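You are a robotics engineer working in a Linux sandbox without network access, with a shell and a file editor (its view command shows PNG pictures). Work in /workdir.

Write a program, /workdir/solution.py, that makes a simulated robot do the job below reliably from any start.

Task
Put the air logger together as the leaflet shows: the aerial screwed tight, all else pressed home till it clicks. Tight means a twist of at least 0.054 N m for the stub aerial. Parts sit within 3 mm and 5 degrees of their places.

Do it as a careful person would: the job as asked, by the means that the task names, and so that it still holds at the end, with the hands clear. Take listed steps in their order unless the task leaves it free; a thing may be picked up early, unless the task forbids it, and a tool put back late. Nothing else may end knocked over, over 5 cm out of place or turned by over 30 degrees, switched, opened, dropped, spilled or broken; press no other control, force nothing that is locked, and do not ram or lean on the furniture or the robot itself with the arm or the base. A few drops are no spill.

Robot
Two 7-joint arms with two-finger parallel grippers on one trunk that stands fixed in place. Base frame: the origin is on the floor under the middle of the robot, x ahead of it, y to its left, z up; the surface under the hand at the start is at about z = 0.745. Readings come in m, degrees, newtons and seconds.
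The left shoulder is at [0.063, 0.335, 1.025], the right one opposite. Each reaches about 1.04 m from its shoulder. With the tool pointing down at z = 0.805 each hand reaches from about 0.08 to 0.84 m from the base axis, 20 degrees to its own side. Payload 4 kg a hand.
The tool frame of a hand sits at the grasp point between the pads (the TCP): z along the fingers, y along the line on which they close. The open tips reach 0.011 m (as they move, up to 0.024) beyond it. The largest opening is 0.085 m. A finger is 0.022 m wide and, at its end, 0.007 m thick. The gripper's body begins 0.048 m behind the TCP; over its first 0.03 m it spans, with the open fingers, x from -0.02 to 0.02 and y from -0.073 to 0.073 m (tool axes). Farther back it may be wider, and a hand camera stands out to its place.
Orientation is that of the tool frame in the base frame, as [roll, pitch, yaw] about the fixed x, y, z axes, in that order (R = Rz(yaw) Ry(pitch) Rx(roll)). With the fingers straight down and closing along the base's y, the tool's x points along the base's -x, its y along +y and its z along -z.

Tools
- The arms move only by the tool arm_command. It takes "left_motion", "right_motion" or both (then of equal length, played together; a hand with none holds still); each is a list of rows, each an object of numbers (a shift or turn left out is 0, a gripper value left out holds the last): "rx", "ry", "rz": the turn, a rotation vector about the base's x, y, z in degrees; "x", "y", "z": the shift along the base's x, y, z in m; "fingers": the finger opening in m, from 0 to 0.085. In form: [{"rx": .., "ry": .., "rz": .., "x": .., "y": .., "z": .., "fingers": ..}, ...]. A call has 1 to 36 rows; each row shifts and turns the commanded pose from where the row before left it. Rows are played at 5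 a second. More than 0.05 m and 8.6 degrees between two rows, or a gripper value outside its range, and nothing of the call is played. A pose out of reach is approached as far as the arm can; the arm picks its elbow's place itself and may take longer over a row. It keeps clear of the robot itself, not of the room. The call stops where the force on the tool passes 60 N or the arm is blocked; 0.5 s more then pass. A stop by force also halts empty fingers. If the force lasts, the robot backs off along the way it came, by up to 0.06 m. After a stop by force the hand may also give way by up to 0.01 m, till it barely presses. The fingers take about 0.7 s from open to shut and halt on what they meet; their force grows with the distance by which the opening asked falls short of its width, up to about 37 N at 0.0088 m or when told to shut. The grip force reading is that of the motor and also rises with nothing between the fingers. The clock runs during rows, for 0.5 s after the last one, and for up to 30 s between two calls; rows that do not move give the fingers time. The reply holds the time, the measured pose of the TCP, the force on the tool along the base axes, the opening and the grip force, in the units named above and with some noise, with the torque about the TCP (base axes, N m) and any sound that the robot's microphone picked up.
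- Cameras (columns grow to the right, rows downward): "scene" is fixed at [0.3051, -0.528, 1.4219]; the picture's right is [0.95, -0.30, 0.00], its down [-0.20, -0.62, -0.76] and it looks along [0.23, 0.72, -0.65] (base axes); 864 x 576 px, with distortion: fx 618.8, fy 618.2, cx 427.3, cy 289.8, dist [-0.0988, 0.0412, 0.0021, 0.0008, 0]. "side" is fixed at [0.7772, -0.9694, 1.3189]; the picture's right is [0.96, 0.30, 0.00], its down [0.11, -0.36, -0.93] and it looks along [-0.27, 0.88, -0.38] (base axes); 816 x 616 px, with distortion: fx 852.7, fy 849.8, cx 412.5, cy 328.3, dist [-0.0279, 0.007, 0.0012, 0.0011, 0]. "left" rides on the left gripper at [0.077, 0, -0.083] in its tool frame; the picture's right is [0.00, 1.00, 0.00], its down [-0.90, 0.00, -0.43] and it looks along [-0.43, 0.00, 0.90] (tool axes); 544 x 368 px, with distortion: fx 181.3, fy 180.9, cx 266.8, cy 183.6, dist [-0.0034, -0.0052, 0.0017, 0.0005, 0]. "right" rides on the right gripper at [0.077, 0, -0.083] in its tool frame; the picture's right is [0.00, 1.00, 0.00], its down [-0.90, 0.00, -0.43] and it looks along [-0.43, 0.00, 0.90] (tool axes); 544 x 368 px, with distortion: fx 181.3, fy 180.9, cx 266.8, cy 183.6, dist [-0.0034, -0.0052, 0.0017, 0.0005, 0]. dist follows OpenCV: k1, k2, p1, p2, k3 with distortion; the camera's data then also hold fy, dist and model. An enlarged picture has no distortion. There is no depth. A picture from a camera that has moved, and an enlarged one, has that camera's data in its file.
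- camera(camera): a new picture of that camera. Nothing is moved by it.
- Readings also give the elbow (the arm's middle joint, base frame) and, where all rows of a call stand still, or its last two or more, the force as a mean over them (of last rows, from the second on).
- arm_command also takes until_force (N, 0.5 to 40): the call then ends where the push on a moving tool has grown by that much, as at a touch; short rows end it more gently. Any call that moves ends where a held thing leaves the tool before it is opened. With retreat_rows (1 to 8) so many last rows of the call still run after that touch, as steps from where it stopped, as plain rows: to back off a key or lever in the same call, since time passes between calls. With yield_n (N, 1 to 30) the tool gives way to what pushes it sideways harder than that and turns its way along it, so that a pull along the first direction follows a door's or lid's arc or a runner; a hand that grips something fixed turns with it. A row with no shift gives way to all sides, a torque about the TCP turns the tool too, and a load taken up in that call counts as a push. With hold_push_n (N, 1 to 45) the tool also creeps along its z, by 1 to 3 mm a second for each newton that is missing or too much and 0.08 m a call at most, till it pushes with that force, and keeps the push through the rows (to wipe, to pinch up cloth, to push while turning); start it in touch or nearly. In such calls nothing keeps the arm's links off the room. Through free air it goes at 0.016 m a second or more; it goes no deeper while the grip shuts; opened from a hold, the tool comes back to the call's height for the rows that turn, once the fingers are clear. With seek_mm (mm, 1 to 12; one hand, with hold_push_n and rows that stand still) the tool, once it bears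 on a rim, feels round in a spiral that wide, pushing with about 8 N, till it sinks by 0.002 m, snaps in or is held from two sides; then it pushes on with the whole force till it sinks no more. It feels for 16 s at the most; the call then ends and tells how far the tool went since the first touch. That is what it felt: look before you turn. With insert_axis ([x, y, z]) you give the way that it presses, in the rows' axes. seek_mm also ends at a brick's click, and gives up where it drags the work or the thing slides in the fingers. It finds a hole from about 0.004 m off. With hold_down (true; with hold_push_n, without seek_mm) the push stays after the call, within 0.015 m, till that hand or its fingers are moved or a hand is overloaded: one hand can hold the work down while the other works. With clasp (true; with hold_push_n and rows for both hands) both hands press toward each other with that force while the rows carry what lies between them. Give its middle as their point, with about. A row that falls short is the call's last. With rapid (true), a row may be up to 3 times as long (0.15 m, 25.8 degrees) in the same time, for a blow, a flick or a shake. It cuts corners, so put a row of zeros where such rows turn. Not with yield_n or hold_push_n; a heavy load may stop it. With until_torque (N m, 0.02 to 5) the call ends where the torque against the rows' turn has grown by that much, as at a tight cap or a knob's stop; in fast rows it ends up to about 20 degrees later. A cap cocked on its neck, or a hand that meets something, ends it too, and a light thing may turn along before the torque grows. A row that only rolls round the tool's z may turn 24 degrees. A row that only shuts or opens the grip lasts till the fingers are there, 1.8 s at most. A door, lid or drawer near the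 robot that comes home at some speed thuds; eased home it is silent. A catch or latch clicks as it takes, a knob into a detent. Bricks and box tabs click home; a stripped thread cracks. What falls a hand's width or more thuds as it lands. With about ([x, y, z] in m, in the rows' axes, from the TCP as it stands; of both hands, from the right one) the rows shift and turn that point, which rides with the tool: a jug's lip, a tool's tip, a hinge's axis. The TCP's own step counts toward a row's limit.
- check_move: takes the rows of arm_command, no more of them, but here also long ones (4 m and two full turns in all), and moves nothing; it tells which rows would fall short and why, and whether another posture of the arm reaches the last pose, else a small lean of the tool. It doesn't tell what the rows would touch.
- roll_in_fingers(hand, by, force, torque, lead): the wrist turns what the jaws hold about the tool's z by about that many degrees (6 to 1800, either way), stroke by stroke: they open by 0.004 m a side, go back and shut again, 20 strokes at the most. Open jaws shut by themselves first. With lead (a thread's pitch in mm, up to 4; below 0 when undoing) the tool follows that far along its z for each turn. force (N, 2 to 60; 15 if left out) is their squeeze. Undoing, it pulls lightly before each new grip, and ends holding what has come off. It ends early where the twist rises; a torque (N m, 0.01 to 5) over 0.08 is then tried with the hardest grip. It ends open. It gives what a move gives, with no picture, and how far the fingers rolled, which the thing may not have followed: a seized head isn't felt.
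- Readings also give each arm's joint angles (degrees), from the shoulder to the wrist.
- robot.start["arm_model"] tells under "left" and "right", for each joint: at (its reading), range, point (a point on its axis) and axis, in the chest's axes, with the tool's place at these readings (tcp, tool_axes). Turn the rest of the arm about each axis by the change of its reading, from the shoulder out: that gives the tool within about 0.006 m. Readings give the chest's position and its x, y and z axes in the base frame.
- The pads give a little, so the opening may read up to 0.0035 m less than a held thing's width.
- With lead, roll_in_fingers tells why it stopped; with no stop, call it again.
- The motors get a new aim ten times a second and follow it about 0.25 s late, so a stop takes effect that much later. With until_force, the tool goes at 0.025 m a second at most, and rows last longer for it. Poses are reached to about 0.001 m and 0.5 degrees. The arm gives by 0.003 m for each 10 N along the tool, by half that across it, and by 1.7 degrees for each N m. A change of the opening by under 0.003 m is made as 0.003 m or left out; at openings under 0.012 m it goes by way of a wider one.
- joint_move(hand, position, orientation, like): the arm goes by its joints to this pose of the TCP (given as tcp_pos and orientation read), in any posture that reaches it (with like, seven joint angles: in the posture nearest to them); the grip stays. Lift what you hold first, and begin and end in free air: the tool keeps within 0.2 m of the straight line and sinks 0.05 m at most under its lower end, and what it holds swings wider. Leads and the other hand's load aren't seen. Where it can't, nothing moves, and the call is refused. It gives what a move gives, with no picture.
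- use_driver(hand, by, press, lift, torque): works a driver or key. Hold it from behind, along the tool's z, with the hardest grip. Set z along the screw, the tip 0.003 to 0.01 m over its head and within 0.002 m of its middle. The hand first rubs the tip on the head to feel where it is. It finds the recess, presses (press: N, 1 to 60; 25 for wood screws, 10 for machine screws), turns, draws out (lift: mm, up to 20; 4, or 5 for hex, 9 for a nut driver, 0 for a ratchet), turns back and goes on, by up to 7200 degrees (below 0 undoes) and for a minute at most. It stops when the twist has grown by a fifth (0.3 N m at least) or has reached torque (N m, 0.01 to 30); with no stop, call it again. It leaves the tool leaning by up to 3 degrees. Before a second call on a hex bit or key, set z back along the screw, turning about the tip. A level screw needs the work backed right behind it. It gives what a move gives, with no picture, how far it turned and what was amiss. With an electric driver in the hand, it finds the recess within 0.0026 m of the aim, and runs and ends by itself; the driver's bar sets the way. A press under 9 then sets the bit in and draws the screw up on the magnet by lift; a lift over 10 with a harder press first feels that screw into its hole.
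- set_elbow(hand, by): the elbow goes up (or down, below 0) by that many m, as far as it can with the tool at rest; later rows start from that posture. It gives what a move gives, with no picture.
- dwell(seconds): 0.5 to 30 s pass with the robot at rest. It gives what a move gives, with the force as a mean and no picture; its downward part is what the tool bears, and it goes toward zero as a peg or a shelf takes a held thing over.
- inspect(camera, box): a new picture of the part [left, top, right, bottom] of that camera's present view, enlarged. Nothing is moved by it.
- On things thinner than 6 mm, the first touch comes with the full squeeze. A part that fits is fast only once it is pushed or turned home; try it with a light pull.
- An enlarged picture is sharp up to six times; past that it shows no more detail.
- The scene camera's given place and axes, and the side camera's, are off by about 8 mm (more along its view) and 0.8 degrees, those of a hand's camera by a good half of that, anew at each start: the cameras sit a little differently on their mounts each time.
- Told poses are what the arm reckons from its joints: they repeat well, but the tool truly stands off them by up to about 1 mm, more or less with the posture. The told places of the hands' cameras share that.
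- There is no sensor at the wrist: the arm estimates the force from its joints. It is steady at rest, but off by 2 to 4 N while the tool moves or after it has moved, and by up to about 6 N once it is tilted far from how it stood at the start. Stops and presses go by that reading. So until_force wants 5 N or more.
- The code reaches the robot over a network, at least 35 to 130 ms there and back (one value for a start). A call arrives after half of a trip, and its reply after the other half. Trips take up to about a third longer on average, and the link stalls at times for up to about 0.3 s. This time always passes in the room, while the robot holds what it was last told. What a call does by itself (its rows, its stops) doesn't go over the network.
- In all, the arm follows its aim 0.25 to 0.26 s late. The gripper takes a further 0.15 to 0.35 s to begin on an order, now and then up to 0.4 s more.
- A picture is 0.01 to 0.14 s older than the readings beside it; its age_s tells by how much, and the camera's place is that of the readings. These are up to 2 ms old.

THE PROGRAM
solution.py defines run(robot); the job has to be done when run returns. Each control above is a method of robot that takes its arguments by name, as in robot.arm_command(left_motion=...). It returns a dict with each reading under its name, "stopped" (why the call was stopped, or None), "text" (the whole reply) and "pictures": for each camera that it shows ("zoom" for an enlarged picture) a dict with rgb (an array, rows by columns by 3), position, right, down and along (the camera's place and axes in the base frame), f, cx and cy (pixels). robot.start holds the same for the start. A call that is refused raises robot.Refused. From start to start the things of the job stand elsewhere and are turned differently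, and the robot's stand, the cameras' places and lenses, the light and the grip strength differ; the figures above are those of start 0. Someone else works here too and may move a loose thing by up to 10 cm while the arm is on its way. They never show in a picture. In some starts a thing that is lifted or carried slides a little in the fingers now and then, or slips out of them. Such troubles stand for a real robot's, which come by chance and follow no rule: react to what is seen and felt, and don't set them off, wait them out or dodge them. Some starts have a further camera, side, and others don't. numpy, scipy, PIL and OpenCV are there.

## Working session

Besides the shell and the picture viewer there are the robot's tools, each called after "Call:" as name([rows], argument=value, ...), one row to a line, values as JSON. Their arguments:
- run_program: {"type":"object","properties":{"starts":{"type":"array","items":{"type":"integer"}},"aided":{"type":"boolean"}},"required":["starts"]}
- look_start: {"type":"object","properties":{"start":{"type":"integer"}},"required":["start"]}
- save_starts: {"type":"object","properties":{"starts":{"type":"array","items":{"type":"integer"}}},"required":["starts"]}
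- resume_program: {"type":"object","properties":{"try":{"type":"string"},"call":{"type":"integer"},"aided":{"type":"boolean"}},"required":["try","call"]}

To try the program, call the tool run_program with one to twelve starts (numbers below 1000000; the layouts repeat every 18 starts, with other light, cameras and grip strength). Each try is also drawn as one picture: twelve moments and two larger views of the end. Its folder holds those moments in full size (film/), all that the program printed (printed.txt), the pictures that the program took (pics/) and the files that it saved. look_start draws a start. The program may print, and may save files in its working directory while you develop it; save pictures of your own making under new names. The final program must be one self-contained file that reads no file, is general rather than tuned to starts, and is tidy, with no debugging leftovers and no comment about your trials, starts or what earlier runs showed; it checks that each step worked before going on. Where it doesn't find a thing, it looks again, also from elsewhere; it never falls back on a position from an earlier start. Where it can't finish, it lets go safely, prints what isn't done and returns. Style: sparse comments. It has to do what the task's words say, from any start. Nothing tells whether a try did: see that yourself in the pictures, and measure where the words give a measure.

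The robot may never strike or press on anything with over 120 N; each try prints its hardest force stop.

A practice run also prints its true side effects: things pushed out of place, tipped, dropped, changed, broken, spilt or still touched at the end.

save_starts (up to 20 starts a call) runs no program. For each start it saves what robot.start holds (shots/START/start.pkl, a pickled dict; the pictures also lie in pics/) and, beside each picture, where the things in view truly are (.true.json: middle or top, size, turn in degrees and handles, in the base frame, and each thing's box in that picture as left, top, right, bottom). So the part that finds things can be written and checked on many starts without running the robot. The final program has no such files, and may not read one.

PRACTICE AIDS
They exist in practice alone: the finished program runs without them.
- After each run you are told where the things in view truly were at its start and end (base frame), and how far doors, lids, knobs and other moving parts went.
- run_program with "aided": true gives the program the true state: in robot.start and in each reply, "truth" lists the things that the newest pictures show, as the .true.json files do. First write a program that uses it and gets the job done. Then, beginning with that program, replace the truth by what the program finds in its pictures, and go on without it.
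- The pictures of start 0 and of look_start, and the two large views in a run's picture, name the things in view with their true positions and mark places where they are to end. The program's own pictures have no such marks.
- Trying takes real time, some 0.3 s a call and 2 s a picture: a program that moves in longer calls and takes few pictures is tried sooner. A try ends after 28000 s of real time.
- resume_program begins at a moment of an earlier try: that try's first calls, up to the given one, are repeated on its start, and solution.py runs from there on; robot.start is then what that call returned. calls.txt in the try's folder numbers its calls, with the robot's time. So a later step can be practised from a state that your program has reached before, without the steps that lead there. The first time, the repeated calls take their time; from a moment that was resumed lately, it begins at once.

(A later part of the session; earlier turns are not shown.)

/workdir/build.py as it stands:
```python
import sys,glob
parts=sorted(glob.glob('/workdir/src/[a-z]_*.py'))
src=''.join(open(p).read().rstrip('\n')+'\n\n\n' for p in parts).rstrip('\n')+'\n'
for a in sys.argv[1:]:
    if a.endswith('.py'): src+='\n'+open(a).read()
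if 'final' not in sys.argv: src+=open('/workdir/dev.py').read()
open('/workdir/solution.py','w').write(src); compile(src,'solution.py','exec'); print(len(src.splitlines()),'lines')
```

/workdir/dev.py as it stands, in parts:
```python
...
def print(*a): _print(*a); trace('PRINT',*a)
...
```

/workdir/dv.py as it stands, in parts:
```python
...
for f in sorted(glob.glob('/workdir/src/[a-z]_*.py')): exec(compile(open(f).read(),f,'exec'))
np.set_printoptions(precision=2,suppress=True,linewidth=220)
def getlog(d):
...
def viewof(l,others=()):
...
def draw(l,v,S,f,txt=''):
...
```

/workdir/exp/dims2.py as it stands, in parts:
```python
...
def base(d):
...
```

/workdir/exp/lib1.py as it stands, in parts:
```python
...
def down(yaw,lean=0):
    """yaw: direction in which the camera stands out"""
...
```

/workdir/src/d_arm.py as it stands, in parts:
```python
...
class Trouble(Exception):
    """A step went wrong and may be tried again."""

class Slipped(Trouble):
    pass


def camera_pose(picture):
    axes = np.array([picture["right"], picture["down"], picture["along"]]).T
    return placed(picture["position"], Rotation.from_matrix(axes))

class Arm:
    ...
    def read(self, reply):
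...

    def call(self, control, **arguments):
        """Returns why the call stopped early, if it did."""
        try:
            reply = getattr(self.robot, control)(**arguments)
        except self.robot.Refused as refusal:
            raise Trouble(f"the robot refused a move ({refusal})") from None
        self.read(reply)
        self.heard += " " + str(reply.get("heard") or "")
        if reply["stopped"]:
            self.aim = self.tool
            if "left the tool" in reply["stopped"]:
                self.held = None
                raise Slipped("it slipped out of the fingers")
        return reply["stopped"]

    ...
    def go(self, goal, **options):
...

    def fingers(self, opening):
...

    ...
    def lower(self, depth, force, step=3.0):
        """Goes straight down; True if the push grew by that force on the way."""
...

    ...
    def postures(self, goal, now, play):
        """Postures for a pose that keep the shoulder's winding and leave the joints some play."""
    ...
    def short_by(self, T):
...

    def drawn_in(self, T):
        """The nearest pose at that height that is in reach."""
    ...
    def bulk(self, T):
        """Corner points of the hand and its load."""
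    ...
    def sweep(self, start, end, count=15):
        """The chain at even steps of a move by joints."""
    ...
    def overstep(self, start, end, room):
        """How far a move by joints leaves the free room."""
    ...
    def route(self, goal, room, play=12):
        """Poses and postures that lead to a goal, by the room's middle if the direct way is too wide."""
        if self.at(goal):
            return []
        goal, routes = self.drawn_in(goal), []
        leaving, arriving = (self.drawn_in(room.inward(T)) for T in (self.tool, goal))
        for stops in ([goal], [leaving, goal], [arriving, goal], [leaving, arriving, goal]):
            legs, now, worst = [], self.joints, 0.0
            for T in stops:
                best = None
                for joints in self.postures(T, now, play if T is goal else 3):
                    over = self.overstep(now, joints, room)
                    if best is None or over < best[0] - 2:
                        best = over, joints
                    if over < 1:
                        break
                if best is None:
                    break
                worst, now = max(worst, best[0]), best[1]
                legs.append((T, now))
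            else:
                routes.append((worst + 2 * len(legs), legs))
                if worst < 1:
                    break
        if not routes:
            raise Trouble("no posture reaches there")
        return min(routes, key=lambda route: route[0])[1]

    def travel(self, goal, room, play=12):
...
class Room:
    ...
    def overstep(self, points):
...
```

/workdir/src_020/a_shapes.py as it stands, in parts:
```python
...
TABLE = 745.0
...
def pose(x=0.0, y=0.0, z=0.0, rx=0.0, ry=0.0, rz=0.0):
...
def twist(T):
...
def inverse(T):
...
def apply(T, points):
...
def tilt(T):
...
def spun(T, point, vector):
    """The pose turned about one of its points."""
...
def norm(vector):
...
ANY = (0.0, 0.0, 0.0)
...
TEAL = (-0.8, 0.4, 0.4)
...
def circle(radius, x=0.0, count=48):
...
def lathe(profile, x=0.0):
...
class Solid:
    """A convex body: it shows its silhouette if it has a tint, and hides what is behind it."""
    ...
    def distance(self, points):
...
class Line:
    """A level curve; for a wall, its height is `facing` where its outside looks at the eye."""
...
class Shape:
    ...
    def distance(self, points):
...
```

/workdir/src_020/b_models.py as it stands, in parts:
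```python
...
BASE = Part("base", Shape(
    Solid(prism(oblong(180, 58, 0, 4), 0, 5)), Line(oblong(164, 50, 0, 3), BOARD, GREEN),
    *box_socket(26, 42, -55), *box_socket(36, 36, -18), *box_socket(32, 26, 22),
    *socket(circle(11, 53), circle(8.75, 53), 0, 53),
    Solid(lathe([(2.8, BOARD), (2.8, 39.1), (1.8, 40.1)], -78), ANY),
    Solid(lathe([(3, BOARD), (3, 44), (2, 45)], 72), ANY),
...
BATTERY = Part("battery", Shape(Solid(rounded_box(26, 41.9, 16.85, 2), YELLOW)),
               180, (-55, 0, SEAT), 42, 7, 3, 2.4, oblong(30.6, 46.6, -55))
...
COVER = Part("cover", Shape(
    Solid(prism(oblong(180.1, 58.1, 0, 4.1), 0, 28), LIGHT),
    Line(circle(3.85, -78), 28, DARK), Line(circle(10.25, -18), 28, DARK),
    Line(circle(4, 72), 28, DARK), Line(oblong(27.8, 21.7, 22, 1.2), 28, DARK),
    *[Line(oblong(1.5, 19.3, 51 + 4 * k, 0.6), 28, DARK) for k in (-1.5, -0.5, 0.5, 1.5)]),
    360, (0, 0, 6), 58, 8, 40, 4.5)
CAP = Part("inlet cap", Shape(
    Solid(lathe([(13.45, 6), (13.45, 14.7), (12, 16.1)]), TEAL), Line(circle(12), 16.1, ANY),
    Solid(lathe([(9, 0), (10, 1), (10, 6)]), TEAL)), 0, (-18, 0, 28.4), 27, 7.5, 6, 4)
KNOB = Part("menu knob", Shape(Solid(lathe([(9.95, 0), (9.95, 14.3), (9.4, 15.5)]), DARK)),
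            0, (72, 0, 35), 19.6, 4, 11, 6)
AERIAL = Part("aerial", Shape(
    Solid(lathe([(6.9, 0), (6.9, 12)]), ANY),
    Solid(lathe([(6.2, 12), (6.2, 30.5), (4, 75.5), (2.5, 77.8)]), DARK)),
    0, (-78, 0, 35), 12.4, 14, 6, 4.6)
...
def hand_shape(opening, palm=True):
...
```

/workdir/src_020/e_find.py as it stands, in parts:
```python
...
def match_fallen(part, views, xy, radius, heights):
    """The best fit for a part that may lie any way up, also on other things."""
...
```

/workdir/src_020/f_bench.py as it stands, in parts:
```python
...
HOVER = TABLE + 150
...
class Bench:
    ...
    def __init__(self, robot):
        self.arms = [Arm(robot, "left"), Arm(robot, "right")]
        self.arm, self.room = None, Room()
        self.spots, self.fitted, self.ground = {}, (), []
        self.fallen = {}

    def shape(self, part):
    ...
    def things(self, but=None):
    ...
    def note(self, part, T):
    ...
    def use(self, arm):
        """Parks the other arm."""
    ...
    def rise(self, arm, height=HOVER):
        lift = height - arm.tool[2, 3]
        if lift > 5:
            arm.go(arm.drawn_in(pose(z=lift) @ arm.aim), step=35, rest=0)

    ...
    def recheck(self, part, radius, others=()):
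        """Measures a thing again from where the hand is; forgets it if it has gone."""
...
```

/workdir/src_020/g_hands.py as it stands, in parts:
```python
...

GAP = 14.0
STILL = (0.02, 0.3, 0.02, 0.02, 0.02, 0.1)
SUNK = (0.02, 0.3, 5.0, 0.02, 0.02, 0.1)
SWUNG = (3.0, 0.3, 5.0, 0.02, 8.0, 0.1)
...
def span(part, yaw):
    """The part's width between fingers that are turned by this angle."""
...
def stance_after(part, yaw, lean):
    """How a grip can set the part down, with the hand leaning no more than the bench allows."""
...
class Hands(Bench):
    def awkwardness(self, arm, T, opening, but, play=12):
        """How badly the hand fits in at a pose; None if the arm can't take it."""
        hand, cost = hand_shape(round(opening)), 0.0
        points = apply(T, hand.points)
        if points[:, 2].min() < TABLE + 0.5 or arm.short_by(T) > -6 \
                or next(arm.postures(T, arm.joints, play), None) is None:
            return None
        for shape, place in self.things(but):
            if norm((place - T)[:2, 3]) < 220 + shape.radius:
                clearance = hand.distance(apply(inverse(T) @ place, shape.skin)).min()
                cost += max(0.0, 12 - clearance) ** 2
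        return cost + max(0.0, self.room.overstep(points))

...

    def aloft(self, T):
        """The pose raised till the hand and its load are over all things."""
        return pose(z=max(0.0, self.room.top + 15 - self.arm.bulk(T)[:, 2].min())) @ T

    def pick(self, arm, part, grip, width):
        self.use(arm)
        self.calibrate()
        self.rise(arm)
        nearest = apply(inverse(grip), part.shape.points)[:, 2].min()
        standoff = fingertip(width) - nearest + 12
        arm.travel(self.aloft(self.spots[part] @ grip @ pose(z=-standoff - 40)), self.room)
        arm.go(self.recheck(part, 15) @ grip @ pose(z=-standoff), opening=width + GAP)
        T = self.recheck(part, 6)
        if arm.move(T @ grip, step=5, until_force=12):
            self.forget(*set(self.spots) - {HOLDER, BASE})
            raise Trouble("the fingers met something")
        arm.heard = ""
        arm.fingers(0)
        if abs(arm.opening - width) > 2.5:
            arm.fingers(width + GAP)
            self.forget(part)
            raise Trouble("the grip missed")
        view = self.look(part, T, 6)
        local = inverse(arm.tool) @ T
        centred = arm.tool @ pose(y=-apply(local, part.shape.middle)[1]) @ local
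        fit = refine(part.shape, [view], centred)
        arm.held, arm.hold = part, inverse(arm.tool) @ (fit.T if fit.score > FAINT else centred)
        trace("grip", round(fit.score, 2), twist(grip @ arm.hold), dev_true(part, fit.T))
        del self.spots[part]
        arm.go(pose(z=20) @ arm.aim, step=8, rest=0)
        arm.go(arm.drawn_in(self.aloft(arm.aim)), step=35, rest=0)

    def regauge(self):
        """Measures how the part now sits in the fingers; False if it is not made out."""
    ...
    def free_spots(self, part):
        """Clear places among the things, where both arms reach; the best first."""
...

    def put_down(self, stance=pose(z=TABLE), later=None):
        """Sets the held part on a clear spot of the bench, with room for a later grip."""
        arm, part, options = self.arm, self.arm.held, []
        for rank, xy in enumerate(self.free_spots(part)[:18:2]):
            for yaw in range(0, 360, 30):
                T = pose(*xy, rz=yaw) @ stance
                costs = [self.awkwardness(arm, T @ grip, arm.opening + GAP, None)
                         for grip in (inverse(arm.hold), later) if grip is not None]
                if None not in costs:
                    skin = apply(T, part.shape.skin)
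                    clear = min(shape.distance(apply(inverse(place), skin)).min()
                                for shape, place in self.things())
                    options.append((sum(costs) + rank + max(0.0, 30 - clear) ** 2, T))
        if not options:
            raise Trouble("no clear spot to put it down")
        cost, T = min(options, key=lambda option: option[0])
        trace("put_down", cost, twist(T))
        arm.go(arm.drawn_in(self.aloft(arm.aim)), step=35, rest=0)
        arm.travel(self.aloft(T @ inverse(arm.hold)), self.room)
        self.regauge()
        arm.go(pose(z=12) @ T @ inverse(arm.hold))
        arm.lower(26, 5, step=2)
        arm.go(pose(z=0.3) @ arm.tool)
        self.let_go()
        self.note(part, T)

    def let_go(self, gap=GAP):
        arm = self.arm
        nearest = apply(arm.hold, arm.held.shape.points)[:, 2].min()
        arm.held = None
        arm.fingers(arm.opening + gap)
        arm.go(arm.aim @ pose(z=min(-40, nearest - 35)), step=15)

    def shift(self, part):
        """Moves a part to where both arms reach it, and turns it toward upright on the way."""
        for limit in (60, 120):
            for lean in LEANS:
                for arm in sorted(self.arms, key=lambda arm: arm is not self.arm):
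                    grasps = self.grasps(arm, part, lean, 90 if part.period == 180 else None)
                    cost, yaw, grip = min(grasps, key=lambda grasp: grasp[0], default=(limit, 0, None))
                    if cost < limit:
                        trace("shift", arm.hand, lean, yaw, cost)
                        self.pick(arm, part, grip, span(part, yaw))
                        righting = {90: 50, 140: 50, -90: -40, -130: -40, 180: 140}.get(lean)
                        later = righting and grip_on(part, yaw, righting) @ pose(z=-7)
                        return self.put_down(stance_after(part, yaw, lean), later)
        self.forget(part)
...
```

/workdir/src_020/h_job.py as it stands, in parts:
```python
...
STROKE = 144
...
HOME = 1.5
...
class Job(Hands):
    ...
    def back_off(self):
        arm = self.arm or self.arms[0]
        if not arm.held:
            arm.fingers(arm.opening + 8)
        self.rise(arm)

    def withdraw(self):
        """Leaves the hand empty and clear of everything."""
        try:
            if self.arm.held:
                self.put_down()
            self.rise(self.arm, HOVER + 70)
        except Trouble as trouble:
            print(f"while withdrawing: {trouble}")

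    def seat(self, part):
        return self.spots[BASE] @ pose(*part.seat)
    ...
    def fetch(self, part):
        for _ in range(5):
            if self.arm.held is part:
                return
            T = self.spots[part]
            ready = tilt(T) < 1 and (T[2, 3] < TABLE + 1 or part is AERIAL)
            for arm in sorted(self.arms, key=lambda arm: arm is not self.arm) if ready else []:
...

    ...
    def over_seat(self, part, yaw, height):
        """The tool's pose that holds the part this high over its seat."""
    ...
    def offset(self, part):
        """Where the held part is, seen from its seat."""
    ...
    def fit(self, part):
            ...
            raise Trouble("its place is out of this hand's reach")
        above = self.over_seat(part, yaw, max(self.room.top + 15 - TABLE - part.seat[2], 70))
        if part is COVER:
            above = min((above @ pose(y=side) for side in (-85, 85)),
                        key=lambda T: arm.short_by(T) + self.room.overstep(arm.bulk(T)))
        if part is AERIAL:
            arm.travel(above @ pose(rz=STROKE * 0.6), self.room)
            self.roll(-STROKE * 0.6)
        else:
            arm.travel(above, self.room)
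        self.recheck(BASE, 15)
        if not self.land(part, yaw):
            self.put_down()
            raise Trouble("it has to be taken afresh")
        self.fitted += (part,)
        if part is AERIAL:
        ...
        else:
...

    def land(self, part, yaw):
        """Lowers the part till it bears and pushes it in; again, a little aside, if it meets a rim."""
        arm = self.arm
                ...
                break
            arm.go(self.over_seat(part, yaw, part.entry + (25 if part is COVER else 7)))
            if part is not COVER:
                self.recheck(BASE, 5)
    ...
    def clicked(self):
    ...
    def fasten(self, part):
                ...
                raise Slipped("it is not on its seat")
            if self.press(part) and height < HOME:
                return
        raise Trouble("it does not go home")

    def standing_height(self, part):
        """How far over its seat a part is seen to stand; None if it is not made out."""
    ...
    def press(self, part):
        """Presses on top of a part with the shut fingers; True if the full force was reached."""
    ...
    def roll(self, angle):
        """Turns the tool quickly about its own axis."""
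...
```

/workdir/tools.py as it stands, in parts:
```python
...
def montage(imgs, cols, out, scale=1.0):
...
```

```bash
cd /workdir && python - <<'E'
def sub(f,a,b,n=1):
    s=open(f).read(); assert s.count(a)>=1,(f,a); assert n!=1 or s.count(a)==1,(f,a,s.count(a)); open(f,'w').write(s.replace(a,b))
f='src/g_hands.py'
sub(f,'''GAP = 14.0
''','''GAP = 14.0
CARRY = TABLE + 57
''')
sub(f,'''        points = apply(T, hand.points)
        if points[:, 2].min() < TABLE + 0.5 or arm.short_by(T) > -6 \\
                or next(arm.postures(T, arm.joints, play), None) is None:
            return None
''','''        points, wrist = apply(T, hand.points), apply(T, arm.wrist)
        if points[:, 2].min() < TABLE + 0.5 or arm.short_by(T) > -6 or wrist[0] < 190:
            return None
        for place in (T, pose(z=70) @ T) if T[2, 2] > -0.98 else [T]:
            joints = next(arm.postures(place, arm.joints, play), None)
            if joints is None:
                return None
            cost += (max(0.0, 300 - wrist[0]) / 5 + max(0.0, joints[3] - 115)) * (1 + T[2, 2])
''')
sub(f,'''    def aloft(self, T):
        """The pose raised till the hand and its load are over all things."""
        return pose(z=max(0.0, self.room.top + 15 - self.arm.bulk(T)[:, 2].min())) @ T
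''','''    def aloft(self, T, height):
        """The pose raised till the hand and its load are over a height."""
        return pose(z=max(0.0, height - self.arm.bulk(T)[:, 2].min())) @ T

    def headroom(self, path, margin, but=None):
        """By how much a path has to be raised for the hand and its load to clear the things."""
        arm, lift = self.arm, 0
        bodies = [(hand_shape(round(arm.opening)), pose()), (arm.held.shape, arm.hold)]
        for shape, place in self.things(but):
            skin = apply(place, shape.skin)
            for T in path:
                while lift < 90 and norm((place - T)[:2, 3]) < 220 + shape.radius and any(
                        body.distance(apply(inverse(pose(z=lift) @ T @ hold), skin)).min() < margin
                        for body, hold in bodies):
                    lift += 5
        return lift

    def carry(self, goal):
        """Takes the load to over a pose, no higher than the things on the way call for."""
        arm = self.arm
        self.rise(arm, self.aloft(arm.aim, CARRY)[2, 3])
        goal = self.aloft(goal, CARRY)
        stops = [arm.joints] + [joints for _, joints in arm.route(goal, self.room)]
        lift = self.headroom([T for leg in zip(stops, stops[1:]) for T, _, _ in arm.sweep(*leg, 25)], 18)
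        trace("carry", lift, len(stops))
        self.rise(arm, arm.tool[2, 3] + lift)
        arm.travel(pose(z=lift) @ goal, self.room)
''')
sub(f,'''        arm.travel(self.aloft(self.spots[part] @ grip @ pose(z=-standoff - 40)), self.room)
''','''        arm.travel(self.aloft(self.spots[part] @ grip @ pose(z=-standoff - 40), self.room.top + 15), self.room)
''')
sub(f,'''        arm.go(pose(z=20) @ arm.aim, step=8, rest=0)
        arm.go(arm.drawn_in(self.aloft(arm.aim)), step=35, rest=0)
''','''        arm.go(pose(z=20) @ arm.aim, step=8, rest=0)
''')
sub(f,'''    def pick(self, arm, part, grip, width):
        self.use(arm)
''','''    def pick(self, arm, part, grip, width):
        self.use(arm)
''')
a=open(f).read(); i=a.index('    def put_down(self'); j=a.index("    def let_go(")
a=a[:i]+'''    def put_down(self, later=None):
        """Sets the held part on a clear spot of the bench, with room for a later grip."""
        arm, part, options = self.arm, self.arm.held, []
        for rank, xy in enumerate(self.free_spots(part)[:27:3]):
            for yaw in range(0, 360, 30):
                T = pose(*xy, rz=yaw) @ self.stance
                costs = [self.awkwardness(arm, T @ grip, arm.opening + GAP, None)
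                         for grip in (inverse(arm.hold), later) if grip is not None]
                if None not in costs:
                    skin = apply(T, part.shape.skin)
                    clear = min((shape.distance(apply(inverse(place), skin)).min()
                                 for shape, place in self.things()), default=30)
                    options.append((sum(costs) + rank + max(0.0, 30 - clear) ** 2, T))
        for cost, T in sorted(options, key=lambda option: option[0])[:6]:
            trace("put_down", cost, twist(T))
            try:
                self.carry(T @ inverse(arm.hold))
            except Blocked:
                continue
            arm.go(pose(z=12) @ T @ inverse(arm.hold))
            self.regauge()
            arm.go(pose(z=8) @ T @ inverse(arm.hold))
            self.release()
            return self.note(part, T)
        raise Trouble("no clear spot to put it down")

    def release(self):
        """Lowers the load till it bears, and lets go."""
        arm = self.arm
        arm.lower(arm.bulk(arm.aim)[:, 2].min() - TABLE + 15, 5, step=2)
        arm.go(pose(z=0.3) @ arm.tool)
        self.let_go()

'''+a[j:]
open(f,'w').write(a)
sub(f,'''                        self.pick(arm, part, grip, span(part, yaw))
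''','''                        self.pick(arm, part, grip, span(part, yaw))
                        self.stance = stance_after(part, yaw, lean)
''')
sub(f,'return self.put_down(stance_after(part, yaw, lean), later)','return self.put_down(later)')
sub(f,'''        del self.spots[part]
''','''        self.stance = pose(z=TABLE)
        del self.spots[part]
''')
f='src/d_arm.py'
sub(f,'''class Slipped(Trouble):
    pass
''','''class Slipped(Trouble):
    """The part is no longer in the hand or on its seat."""


class Blocked(Trouble):
    """A move could not be begun."""
''')
sub(f,'raise Trouble(f"the robot refused','raise Blocked(f"the robot refused')
sub(f,'raise Trouble("no posture reaches there")','raise Blocked("no posture reaches there")')
f='src/f_bench.py'
sub(f,'''        self.fallen = {}
''','''        self.fallen, self.stance = {}, None
''')
sub(f,'if lift > 5:','if lift > 4:')
f='src/h_job.py'
sub(f,'''        try:
            if self.arm.held:
                self.put_down()
            self.rise(self.arm, HOVER + 70)
        except Trouble as trouble:
            print(f"while withdrawing: {trouble}")
''','''        arm = self.arm or self.arms[0]
        for way in (self.put_down, self.release, lambda: arm.fingers(arm.opening + GAP), None):
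            try:
                if way is None:
                    self.rise(arm, HOVER + 70)
                elif arm.held:
                    way()
            except Trouble as trouble:
                print(f"while withdrawing: {trouble}")
''')
sub(f,'''            if self.arm.held is part:
                return
            T = self.spots[part]
''','''            if self.arm.held and tilt(self.arm.hold) > 168 and tilt(self.stance) < 1:
                return
            if self.arm.held:
                self.put_down()
            T = self.spots[part]
''')
sub(f,'''        above = self.over_seat(part, yaw, max(self.room.top + 15 - TABLE - part.seat[2], 70))
        if part is COVER:
            above = min((above @ pose(y=side) for side in (-85, 85)),
                        key=lambda T: arm.short_by(T) + self.room.overstep(arm.bulk(T)))
        if part is AERIAL:
            arm.travel(above @ pose(rz=STROKE * 0.6), self.room)
            self.roll(-STROKE * 0.6)
        else:
            arm.travel(above, self.room)
        self.recheck(BASE, 15)
        if not self.land(part, yaw):
            self.put_down()
            raise Trouble("it has to be taken afresh")
''','''        over, away = self.over_seat(part, yaw, part.entry + 7), 45 + 0.65 * part.width
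        beside = min((self.aside(over, side) for side in (-away, away)), key=self.detour)
        if part is AERIAL:
            self.carry(beside @ pose(rz=STROKE * 0.6))
            self.roll(-STROKE * 0.6)
        else:
            self.carry(beside)
        self.recheck(BASE, 15)
        if not self.land(part, yaw):
            self.put_down()
            self.doubt(part, self.spots[part])
            raise Trouble("it has to be taken afresh")
''')
sub(f,'''    def land(self, part, yaw):
''','''    def aside(self, T, by):
        """A pose shifted across the base."""
        return pose(*by * self.spots[BASE][:3, 1]) @ T

    def detour(self, T):
        arm = self.arm
        return (norm((T - arm.tool)[:2, 3]) + 2 * self.headroom([T], 8, BASE)
                + 10 * max(0.0, arm.short_by(T) + 6) + 3 * max(0.0, self.room.overstep(arm.bulk(T))))

    def come_in(self, part, goal):
        """Comes down beside the base, as far as the loose things allow, and across to a pose."""
        path = [self.aside(goal, by) for by in np.linspace(self.offset(part)[1], 0, 8)]
        if norm((path[0] - goal)[:2, 3]) > 10:
            lift = pose(z=self.headroom(path, 8, BASE))
            trace("come_in", lift[2, 3])
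            self.arm.go(self.arm.drawn_in(lift @ path[0]), rest=0)
            if lift[2, 3]:
                self.arm.go(self.arm.drawn_in(lift @ goal), rest=0)
        self.arm.go(goal)

    def doubt(self, part, T):
        """A part that has fallen, looks alike from both ends and won't fit is taken to be upside down."""
        if part in self.fallen and part in (BATTERY, KNOB):
            self.fitted = tuple(other for other in self.fitted if other is not part)
            self.note(part, spun(T, part.shape.middle, 180 * T[:3, 1]))
            raise Trouble("it seems to be upside down")

    def land(self, part, yaw):
''')
sub(f,'''            arm.go(self.over_seat(part, yaw, part.entry + (25 if part is COVER else 7)))
''','''            self.come_in(part, self.over_seat(part, yaw, part.entry + 7))
''')
sub(f,'''            if self.press(part) and height < HOME:
                return
''','''            if self.press(part) and height < HOME:
                if not self.clicked():
                    self.doubt(part, self.seat(part))
                return
''')
f='src/b_models.py'
sub(f,'''    Solid(lathe([(9, 0), (10, 1), (10, 6)]), TEAL)), 0''','''    Solid(lathe([(9, 0), (10, 1), (10, 6)]), ANY), Line(circle(9), 0, ANY)), 0''')
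E
python - <<'E'
import sys; sys.path.insert(0,'/workdir')
from dv import *
import time
trace=print
L=getlog('/workdir/runs/020_start1')
ls=[l for l in L if l['n'] in (615,617,619)]
views=[viewof(l) for l in ls]
t=time.time(); f=match_fallen(CAP,views,np.array([433.5,88.3]),45,range(0,48,7)); print(time.time()-t,f.score,twist(f.T))
montage([draw(l,v,CAP.shape,f) for l,v in zip(ls,views)],3,'/workdir/pics/m.png',1)
E
```

```text
Traceback (most recent call last):
  File "<stdin>", line 8, in <module>
  File "/workdir/src/e_find.py", line 118, in match_fallen
    trace("fallen", *[(round(f.score, 2), round(tilt(f.T))) for f in sorted(fits, key=lambda fit: -fit.score)[:8]])
    ^^^^^
NameError: name 'trace' is not defined. Did you forget to import 'trace'?
```

View /workdir/pics/m.png

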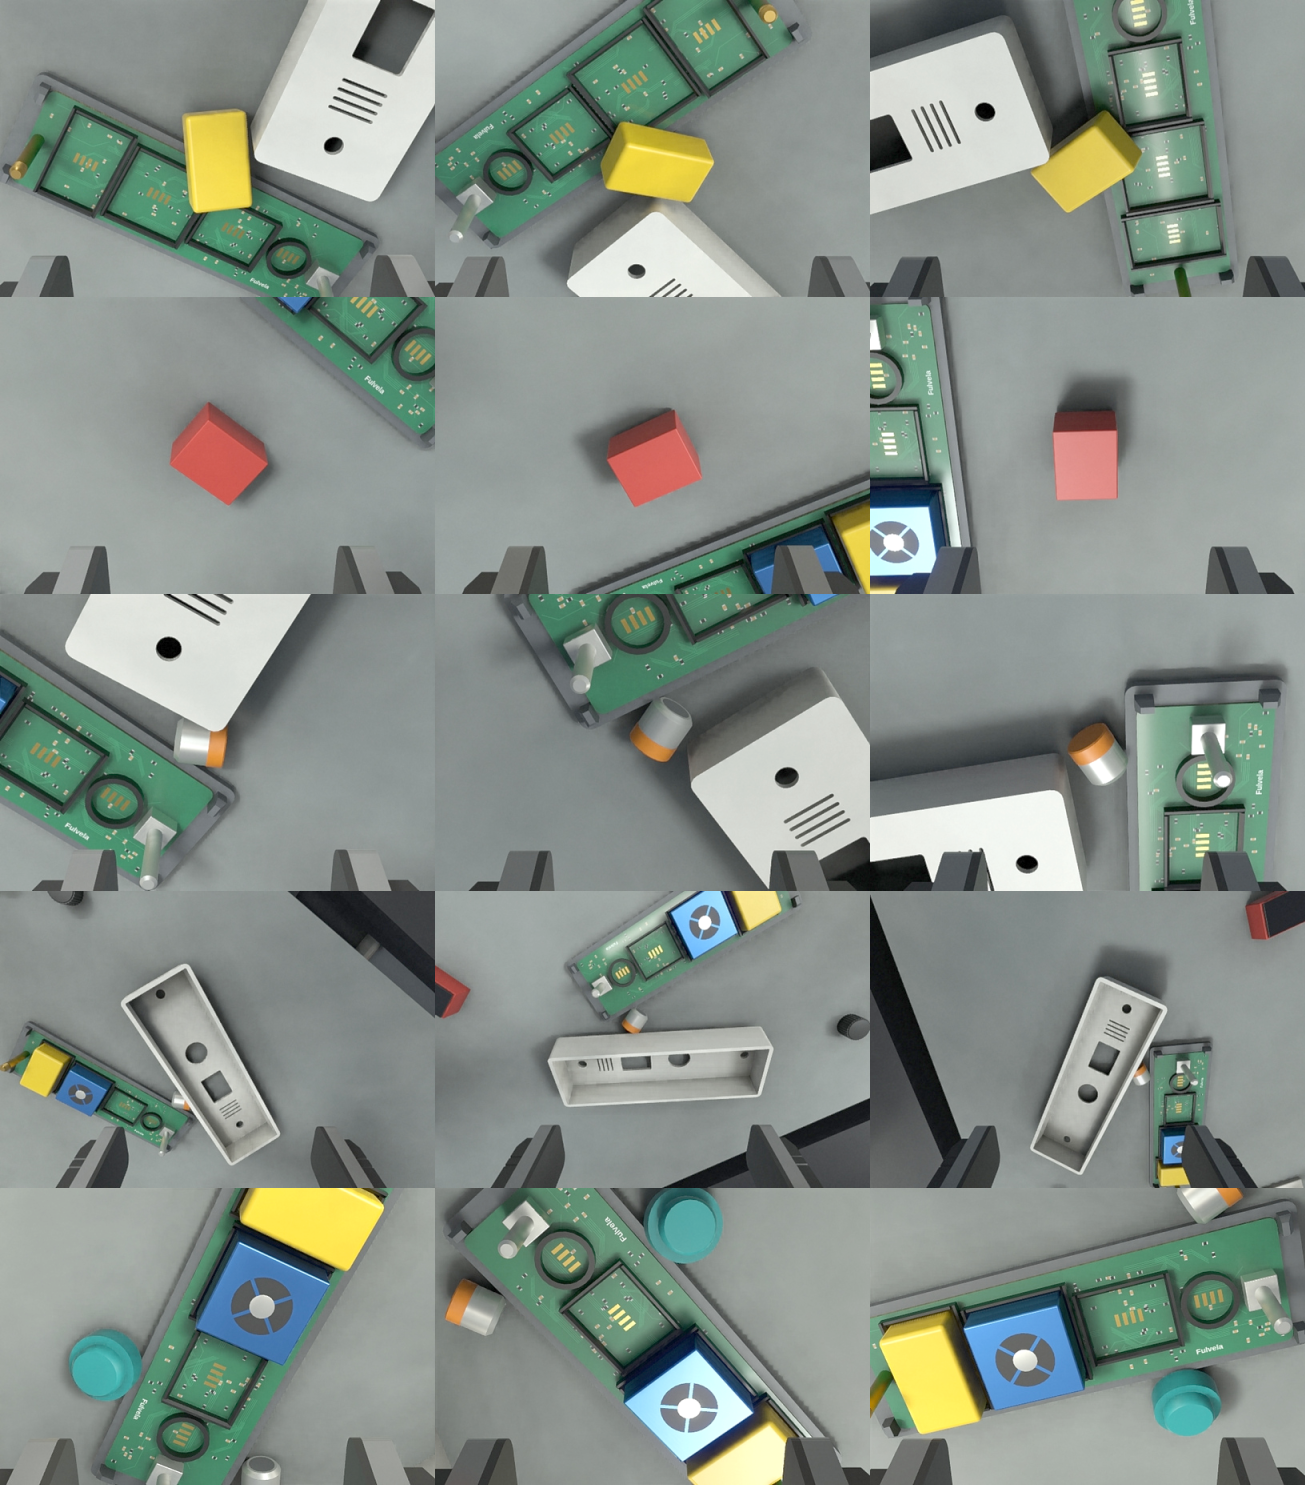

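```bash
cd /workdir && sed -i 's/^np.set_printoptions/trace=print\nnp.set_printoptions/' dv.py && python - <<'E'
import sys; sys.path.insert(0,'/workdir')
from dv import *
import time
L=getlog('/workdir/runs/020_start1')
ls=[l for l in L if l['n'] in (615,617,619)]
views=[viewof(l) for l in ls]
t=time.time(); f=match_fallen(CAP,views,np.array([433.5,88.3]),45,range(0,48,7)); print(time.time()-t,f.score,twist(f.T))
montage([draw(l,v,CAP.shape,f) for l,v in zip(ls,views)],3,'/workdir/pics/m.png',0.9)
E
```

```text
fallen (0.83, 165) (0.82, 165) (0.82, 164) (0.82, 165) (0.81, 165) (0.8, 165) (0.79, 165) (0.5, 2)
41.19069504737854 0.8315789473684211 [ 473.79  117.32  763.35   11.41 -164.23   -2.1 ]
```

```bash
cd /workdir && python build.py && python -m pyflakes solution.py 2>/dev/null | head
```

```text
1719 lines
```

Call:
run_program(starts=[4,6], aided=true)

```text
start 4: the program ran to its end; ended at 1621 s after 838 calls; force stops 0; side effects: none; picture: runs/021_start4/film.png
truly, at the start (base frame, m): logger base middle [0.613, -0.099, 0.768], turned -86.0 degrees; battery pack middle [0.394, 0.379, 0.753], turned 48.0 degrees; dust sensor middle [0.379, 0.168, 0.753], turned -98.0 degrees; display module middle [0.451, 0.031, 0.757], turned -163.0 degrees; gas sensor middle [0.5, 0.106, 0.754], turned -26.0 degrees; logger cover middle [0.532, 0.223, 0.759], turned -173.0 degrees; inlet cap middle [0.544, 0.019, 0.753], turned -171.0 degrees; menu knob middle [0.346, 0.092, 0.753], turned -109.0 degrees; stub aerial middle [0.495, -0.093, 0.79], turned 78.0 degrees; steel thumb nut middle [0.495, -0.458, 0.849], turned -90.0 degrees; fan guard middle [0.495, -0.5, 0.839], turned -90.0 degrees; dust filter middle [0.495, -0.5, 0.831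], turned -90.0 degrees; fan shroud middle [0.495, -0.5, 0.822], turned -90.0 degrees; aerial holder middle [0.495, -0.093, 0.752], turned -102.0 degrees; steel thumb nut middle [0.495, -0.542, 0.849], turned -90.0 degrees; file server middle [0.495, -0.5, 0.797], turned -90.0 degrees
truly, at the end (base frame, m): logger base middle [0.615, -0.094, 0.768], turned -84.0 degrees; battery pack middle [0.609, -0.04, 0.761], turned 96.0 degrees; dust sensor middle [0.613, -0.077, 0.761], turned -174.0 degrees; display module middle [0.617, -0.116, 0.764], turned -85.0 degrees; gas sensor middle [0.62, -0.147, 0.762], turned 23.0 degrees; logger cover middle [0.615, -0.094, 0.765], turned -84.0 degrees; inlet cap middle [0.613, -0.077, 0.782], turned 138.0 degrees; menu knob middle [0.622, -0.166, 0.788], turned -72.0 degrees; stub aerial middle [0.558, -0.024, 0.784], turned -14.0 degrees; air logger leaflet middle [0.792, 0.095, 0.878], turned -83.0 degrees; aerial holder middle [0.495, -0.093, 0.752], turned -102.0 degrees
display: it has to be taken afresh
aerial: it does not come tight
aerial: it is not on its post
REFUSED joint_move it found no way there; nothing moved
aerial: the robot refused a move (it found no way there; nothing moved)
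aerial: it does not come tight
aerial: the base is not where it was
aerial: it is not on its post
REFUSED joint_move it found no way there; nothing moved
aerial: the robot refused a move (it found no way there; nothing moved)
Not fitted: aerial
real 2188 cpu 138 pictures 198

start 6: the program ran to its end; ended at 1577 s after 837 calls; force stops 0; side effects: none; picture: runs/021_start6/film.png
truly, at the start (base frame, m): logger base middle [0.569, 0.143, 0.768], turned -91.0 degrees; battery pack middle [0.598, 0.335, 0.753], turned -161.0 degrees; dust sensor middle [0.503, 0.277, 0.753], turned 68.0 degrees; display module middle [0.457, 0.159, 0.757], turned 64.0 degrees; gas sensor middle [0.473, 0.082, 0.754], turned -50.0 degrees; logger cover middle [0.444, -0.13, 0.759], turned -127.0 degrees; inlet cap middle [0.604, -0.15, 0.753], turned -99.0 degrees; menu knob middle [0.665, 0.126, 0.753], turned 31.0 degrees; stub aerial middle [0.637, -0.04, 0.79], turned 57.0 degrees; aerial holder middle [0.637, -0.04, 0.752], turned -123.0 degrees; steel thumb nut middle [0.595, -0.458, 0.849], turned -90.0 degrees
truly, at the end (base frame, m): logger base middle [0.482, 0.233, 0.768], turned 163.0 degrees; battery pack middle [0.535, 0.217, 0.761], turned -17.0 degrees; dust sensor middle [0.499, 0.228, 0.761], turned -107.0 degrees; display module middle [0.461, 0.239, 0.764], turned -17.0 degrees; gas sensor middle [0.431, 0.249, 0.762], turned -36.0 degrees; logger cover middle [0.482, 0.233, 0.765], turned 163.0 degrees; inlet cap middle [0.499, 0.228, 0.782], turned 105.0 degrees; menu knob middle [0.413, 0.254, 0.788], turned 29.0 degrees; stub aerial middle [0.557, 0.21, 0.819], turned -49.0 degrees; air logger leaflet middle [0.87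, 0.148, 0.878], turned -102.0 degrees; aerial holder middle [0.637, -0.04, 0.752], turned -123.0 degrees
aerial: the base is not where it was
aerial: the base is not where it was
aerial: the base is not where it was
aerial: the base is not where it was
aerial: the fingers closed on nothing
aerial: the base is not where it was
aerial: the base is not where it was
Not fitted: aerial
real 2245 cpu 77 pictures 140
```

```bash
cd /workdir; f=runs/021_start4/trace.txt; grep -E '^(carry|come_in|touch|wiggled|pushed|DONE|PRINT|shift|put_down|plan)' $f | cut -c1-150 | head -90
```

```text
plan left -15.359884709980745 180
carry 0 2
come_in 0.0
touch [0.04 0.81 1.11]  
pushed [-0.36  0.13  0.01]   snap
DONE battery ['snap'] 1.0 height [ 0.01 -0.17  0.05] seat err [-0.15 -0.15  0.4 ] tilt 0
plan left -19.340823738819797 0
carry 20 2
come_in 35.0
touch [-0.39  0.17  0.9 ]  
pushed [-0.78 -0.4  -0.2 ]   snap
DONE dust sensor ['snap'] 0.98 height [-0.02 -0.21 -0.39] seat err [-0.03  0.26  0.4 ] tilt 0
plan right -19.134077151012775 0
carry 40 2
come_in 5.0
touch [0.38 0.1  3.77]  
wiggled [0.38 0.1  3.87]    
touch [-0.74  0.42  4.27]  
wiggled [-0.74  0.54  4.27]    
touch [-0.55  1.15  4.17]  
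wiggled [0.14 0.99 3.27]    
put_down 0.0 [420.  40. 745.   0.   0.   0.]
carry 0 2
PRINT display: it has to be taken afresh
plan right -18.46863756244845 0
carry 40 2
come_in 0.0
touch [-0.48  0.27  4.4 ]  
wiggled [-0.26  0.45  3.9 ]    
touch [0.04 0.01 3.8 ]  
wiggled [ 0.26 -0.31  3.71]    
touch [-0.47  0.6   4.3 ]  
wiggled [-0.86  0.73  4.2 ]    
touch [0.59 0.17 3.8 ]  
wiggled [0.45 0.24 3.5 ]    
touch [-0.28  2.47  4.1 ]  
wiggled [-0.2   1.76  4.1 ]    
touch [ 0.76 -0.56  1.6 ]  snap
pushed [-0.1  -1.24  0.2 ]  snap 
DONE display ['snap'] 0.93 height [-0.02  0.15 -0.08] seat err [0.09 0.07 0.4 ] tilt 0
plan right -19.971780556176697 45
carry 0 2
come_in 0.0
touch [-0.37  0.61  3.42]  
wiggled [0.19 0.15 3.32]    
touch [0.49 0.91 0.73]  
pushed [ 0.97  0.17 -1.77]   snap
DONE gas sensor ['snap'] 0.88 height [-0.    0.43 -0.47] seat err [-0.66  0.53  0.4 ] tilt 0
plan left 0.6960038289565205 180
carry 45 2
come_in 40.0
touch [-0.19 -0.06  1.13]  
pushed [-0.43 -0.48  0.03]   snap
DONE cover ['snap'] 0.98 height [-0.02  0.    0.17] seat err [0. 0. 0.] tilt 0
plan left -19.786793912386255 330
carry 0 2
come_in 0.0
touch [-0.21  0.42  1.3 ]  
pushed [-0.79  0.17  0.1 ]   snap
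DONE inlet cap ['snap'] 0.63 height [-0.01 -0.15  0.55] seat err [-0.11 -0.11  0.6 ] tilt 0
plan right -19.810426015090613 60
carry 45 2
come_in 0.0
touch [ 0.13 -0.6   8.88]  
wiggled [-0.1  -0.33  8.78]    
touch [ 0.19 -0.4   9.18]  
wiggled [-0.06  0.22  9.39]    
touch [-1.03  0.17 10.19]  
wiggled [-0.8   0.45 10.09]    
touch [ 1.17 -0.37  8.69]  
wiggled [0.44 0.37 0.29]    
pushed [ 0.55 -0.09 -1.1 ]     snap
DONE menu knob ['snap'] 0.97 height [-0.    0.11 -0.02] seat err [ 0.34 -0.56  0.  ] tilt 0
plan right -17.795338000927774 0
carry 0 2
come_in 0.0
touch [  0.11 -46.24 -10.88]  
PRINT aerial: it does not come tight
DONE aerial [] 0.06 height [-0.14  0.19  8.13] seat err [  2.11 -52.35 -35.  ] tilt 0
PRINT aerial: it is not on its post
PRINT REFUSED joint_move it found no way there; nothing moved
PRINT aerial: the robot refused a move (it found no way there; nothing moved)
plan right -14.035261545851274 315
carry 0 2
come_in 0.0
touch [  0.17 -42.79 -10.9 ]  
PRINT aerial: it does not come tight
PRINT aerial: the base is not where it was
DONE aerial [] 0.08 height [-0.36  0.51  8.04] seat err [  2.43 -49.37 -35.  ] tilt 0
PRINT aerial: it is not on its post
```

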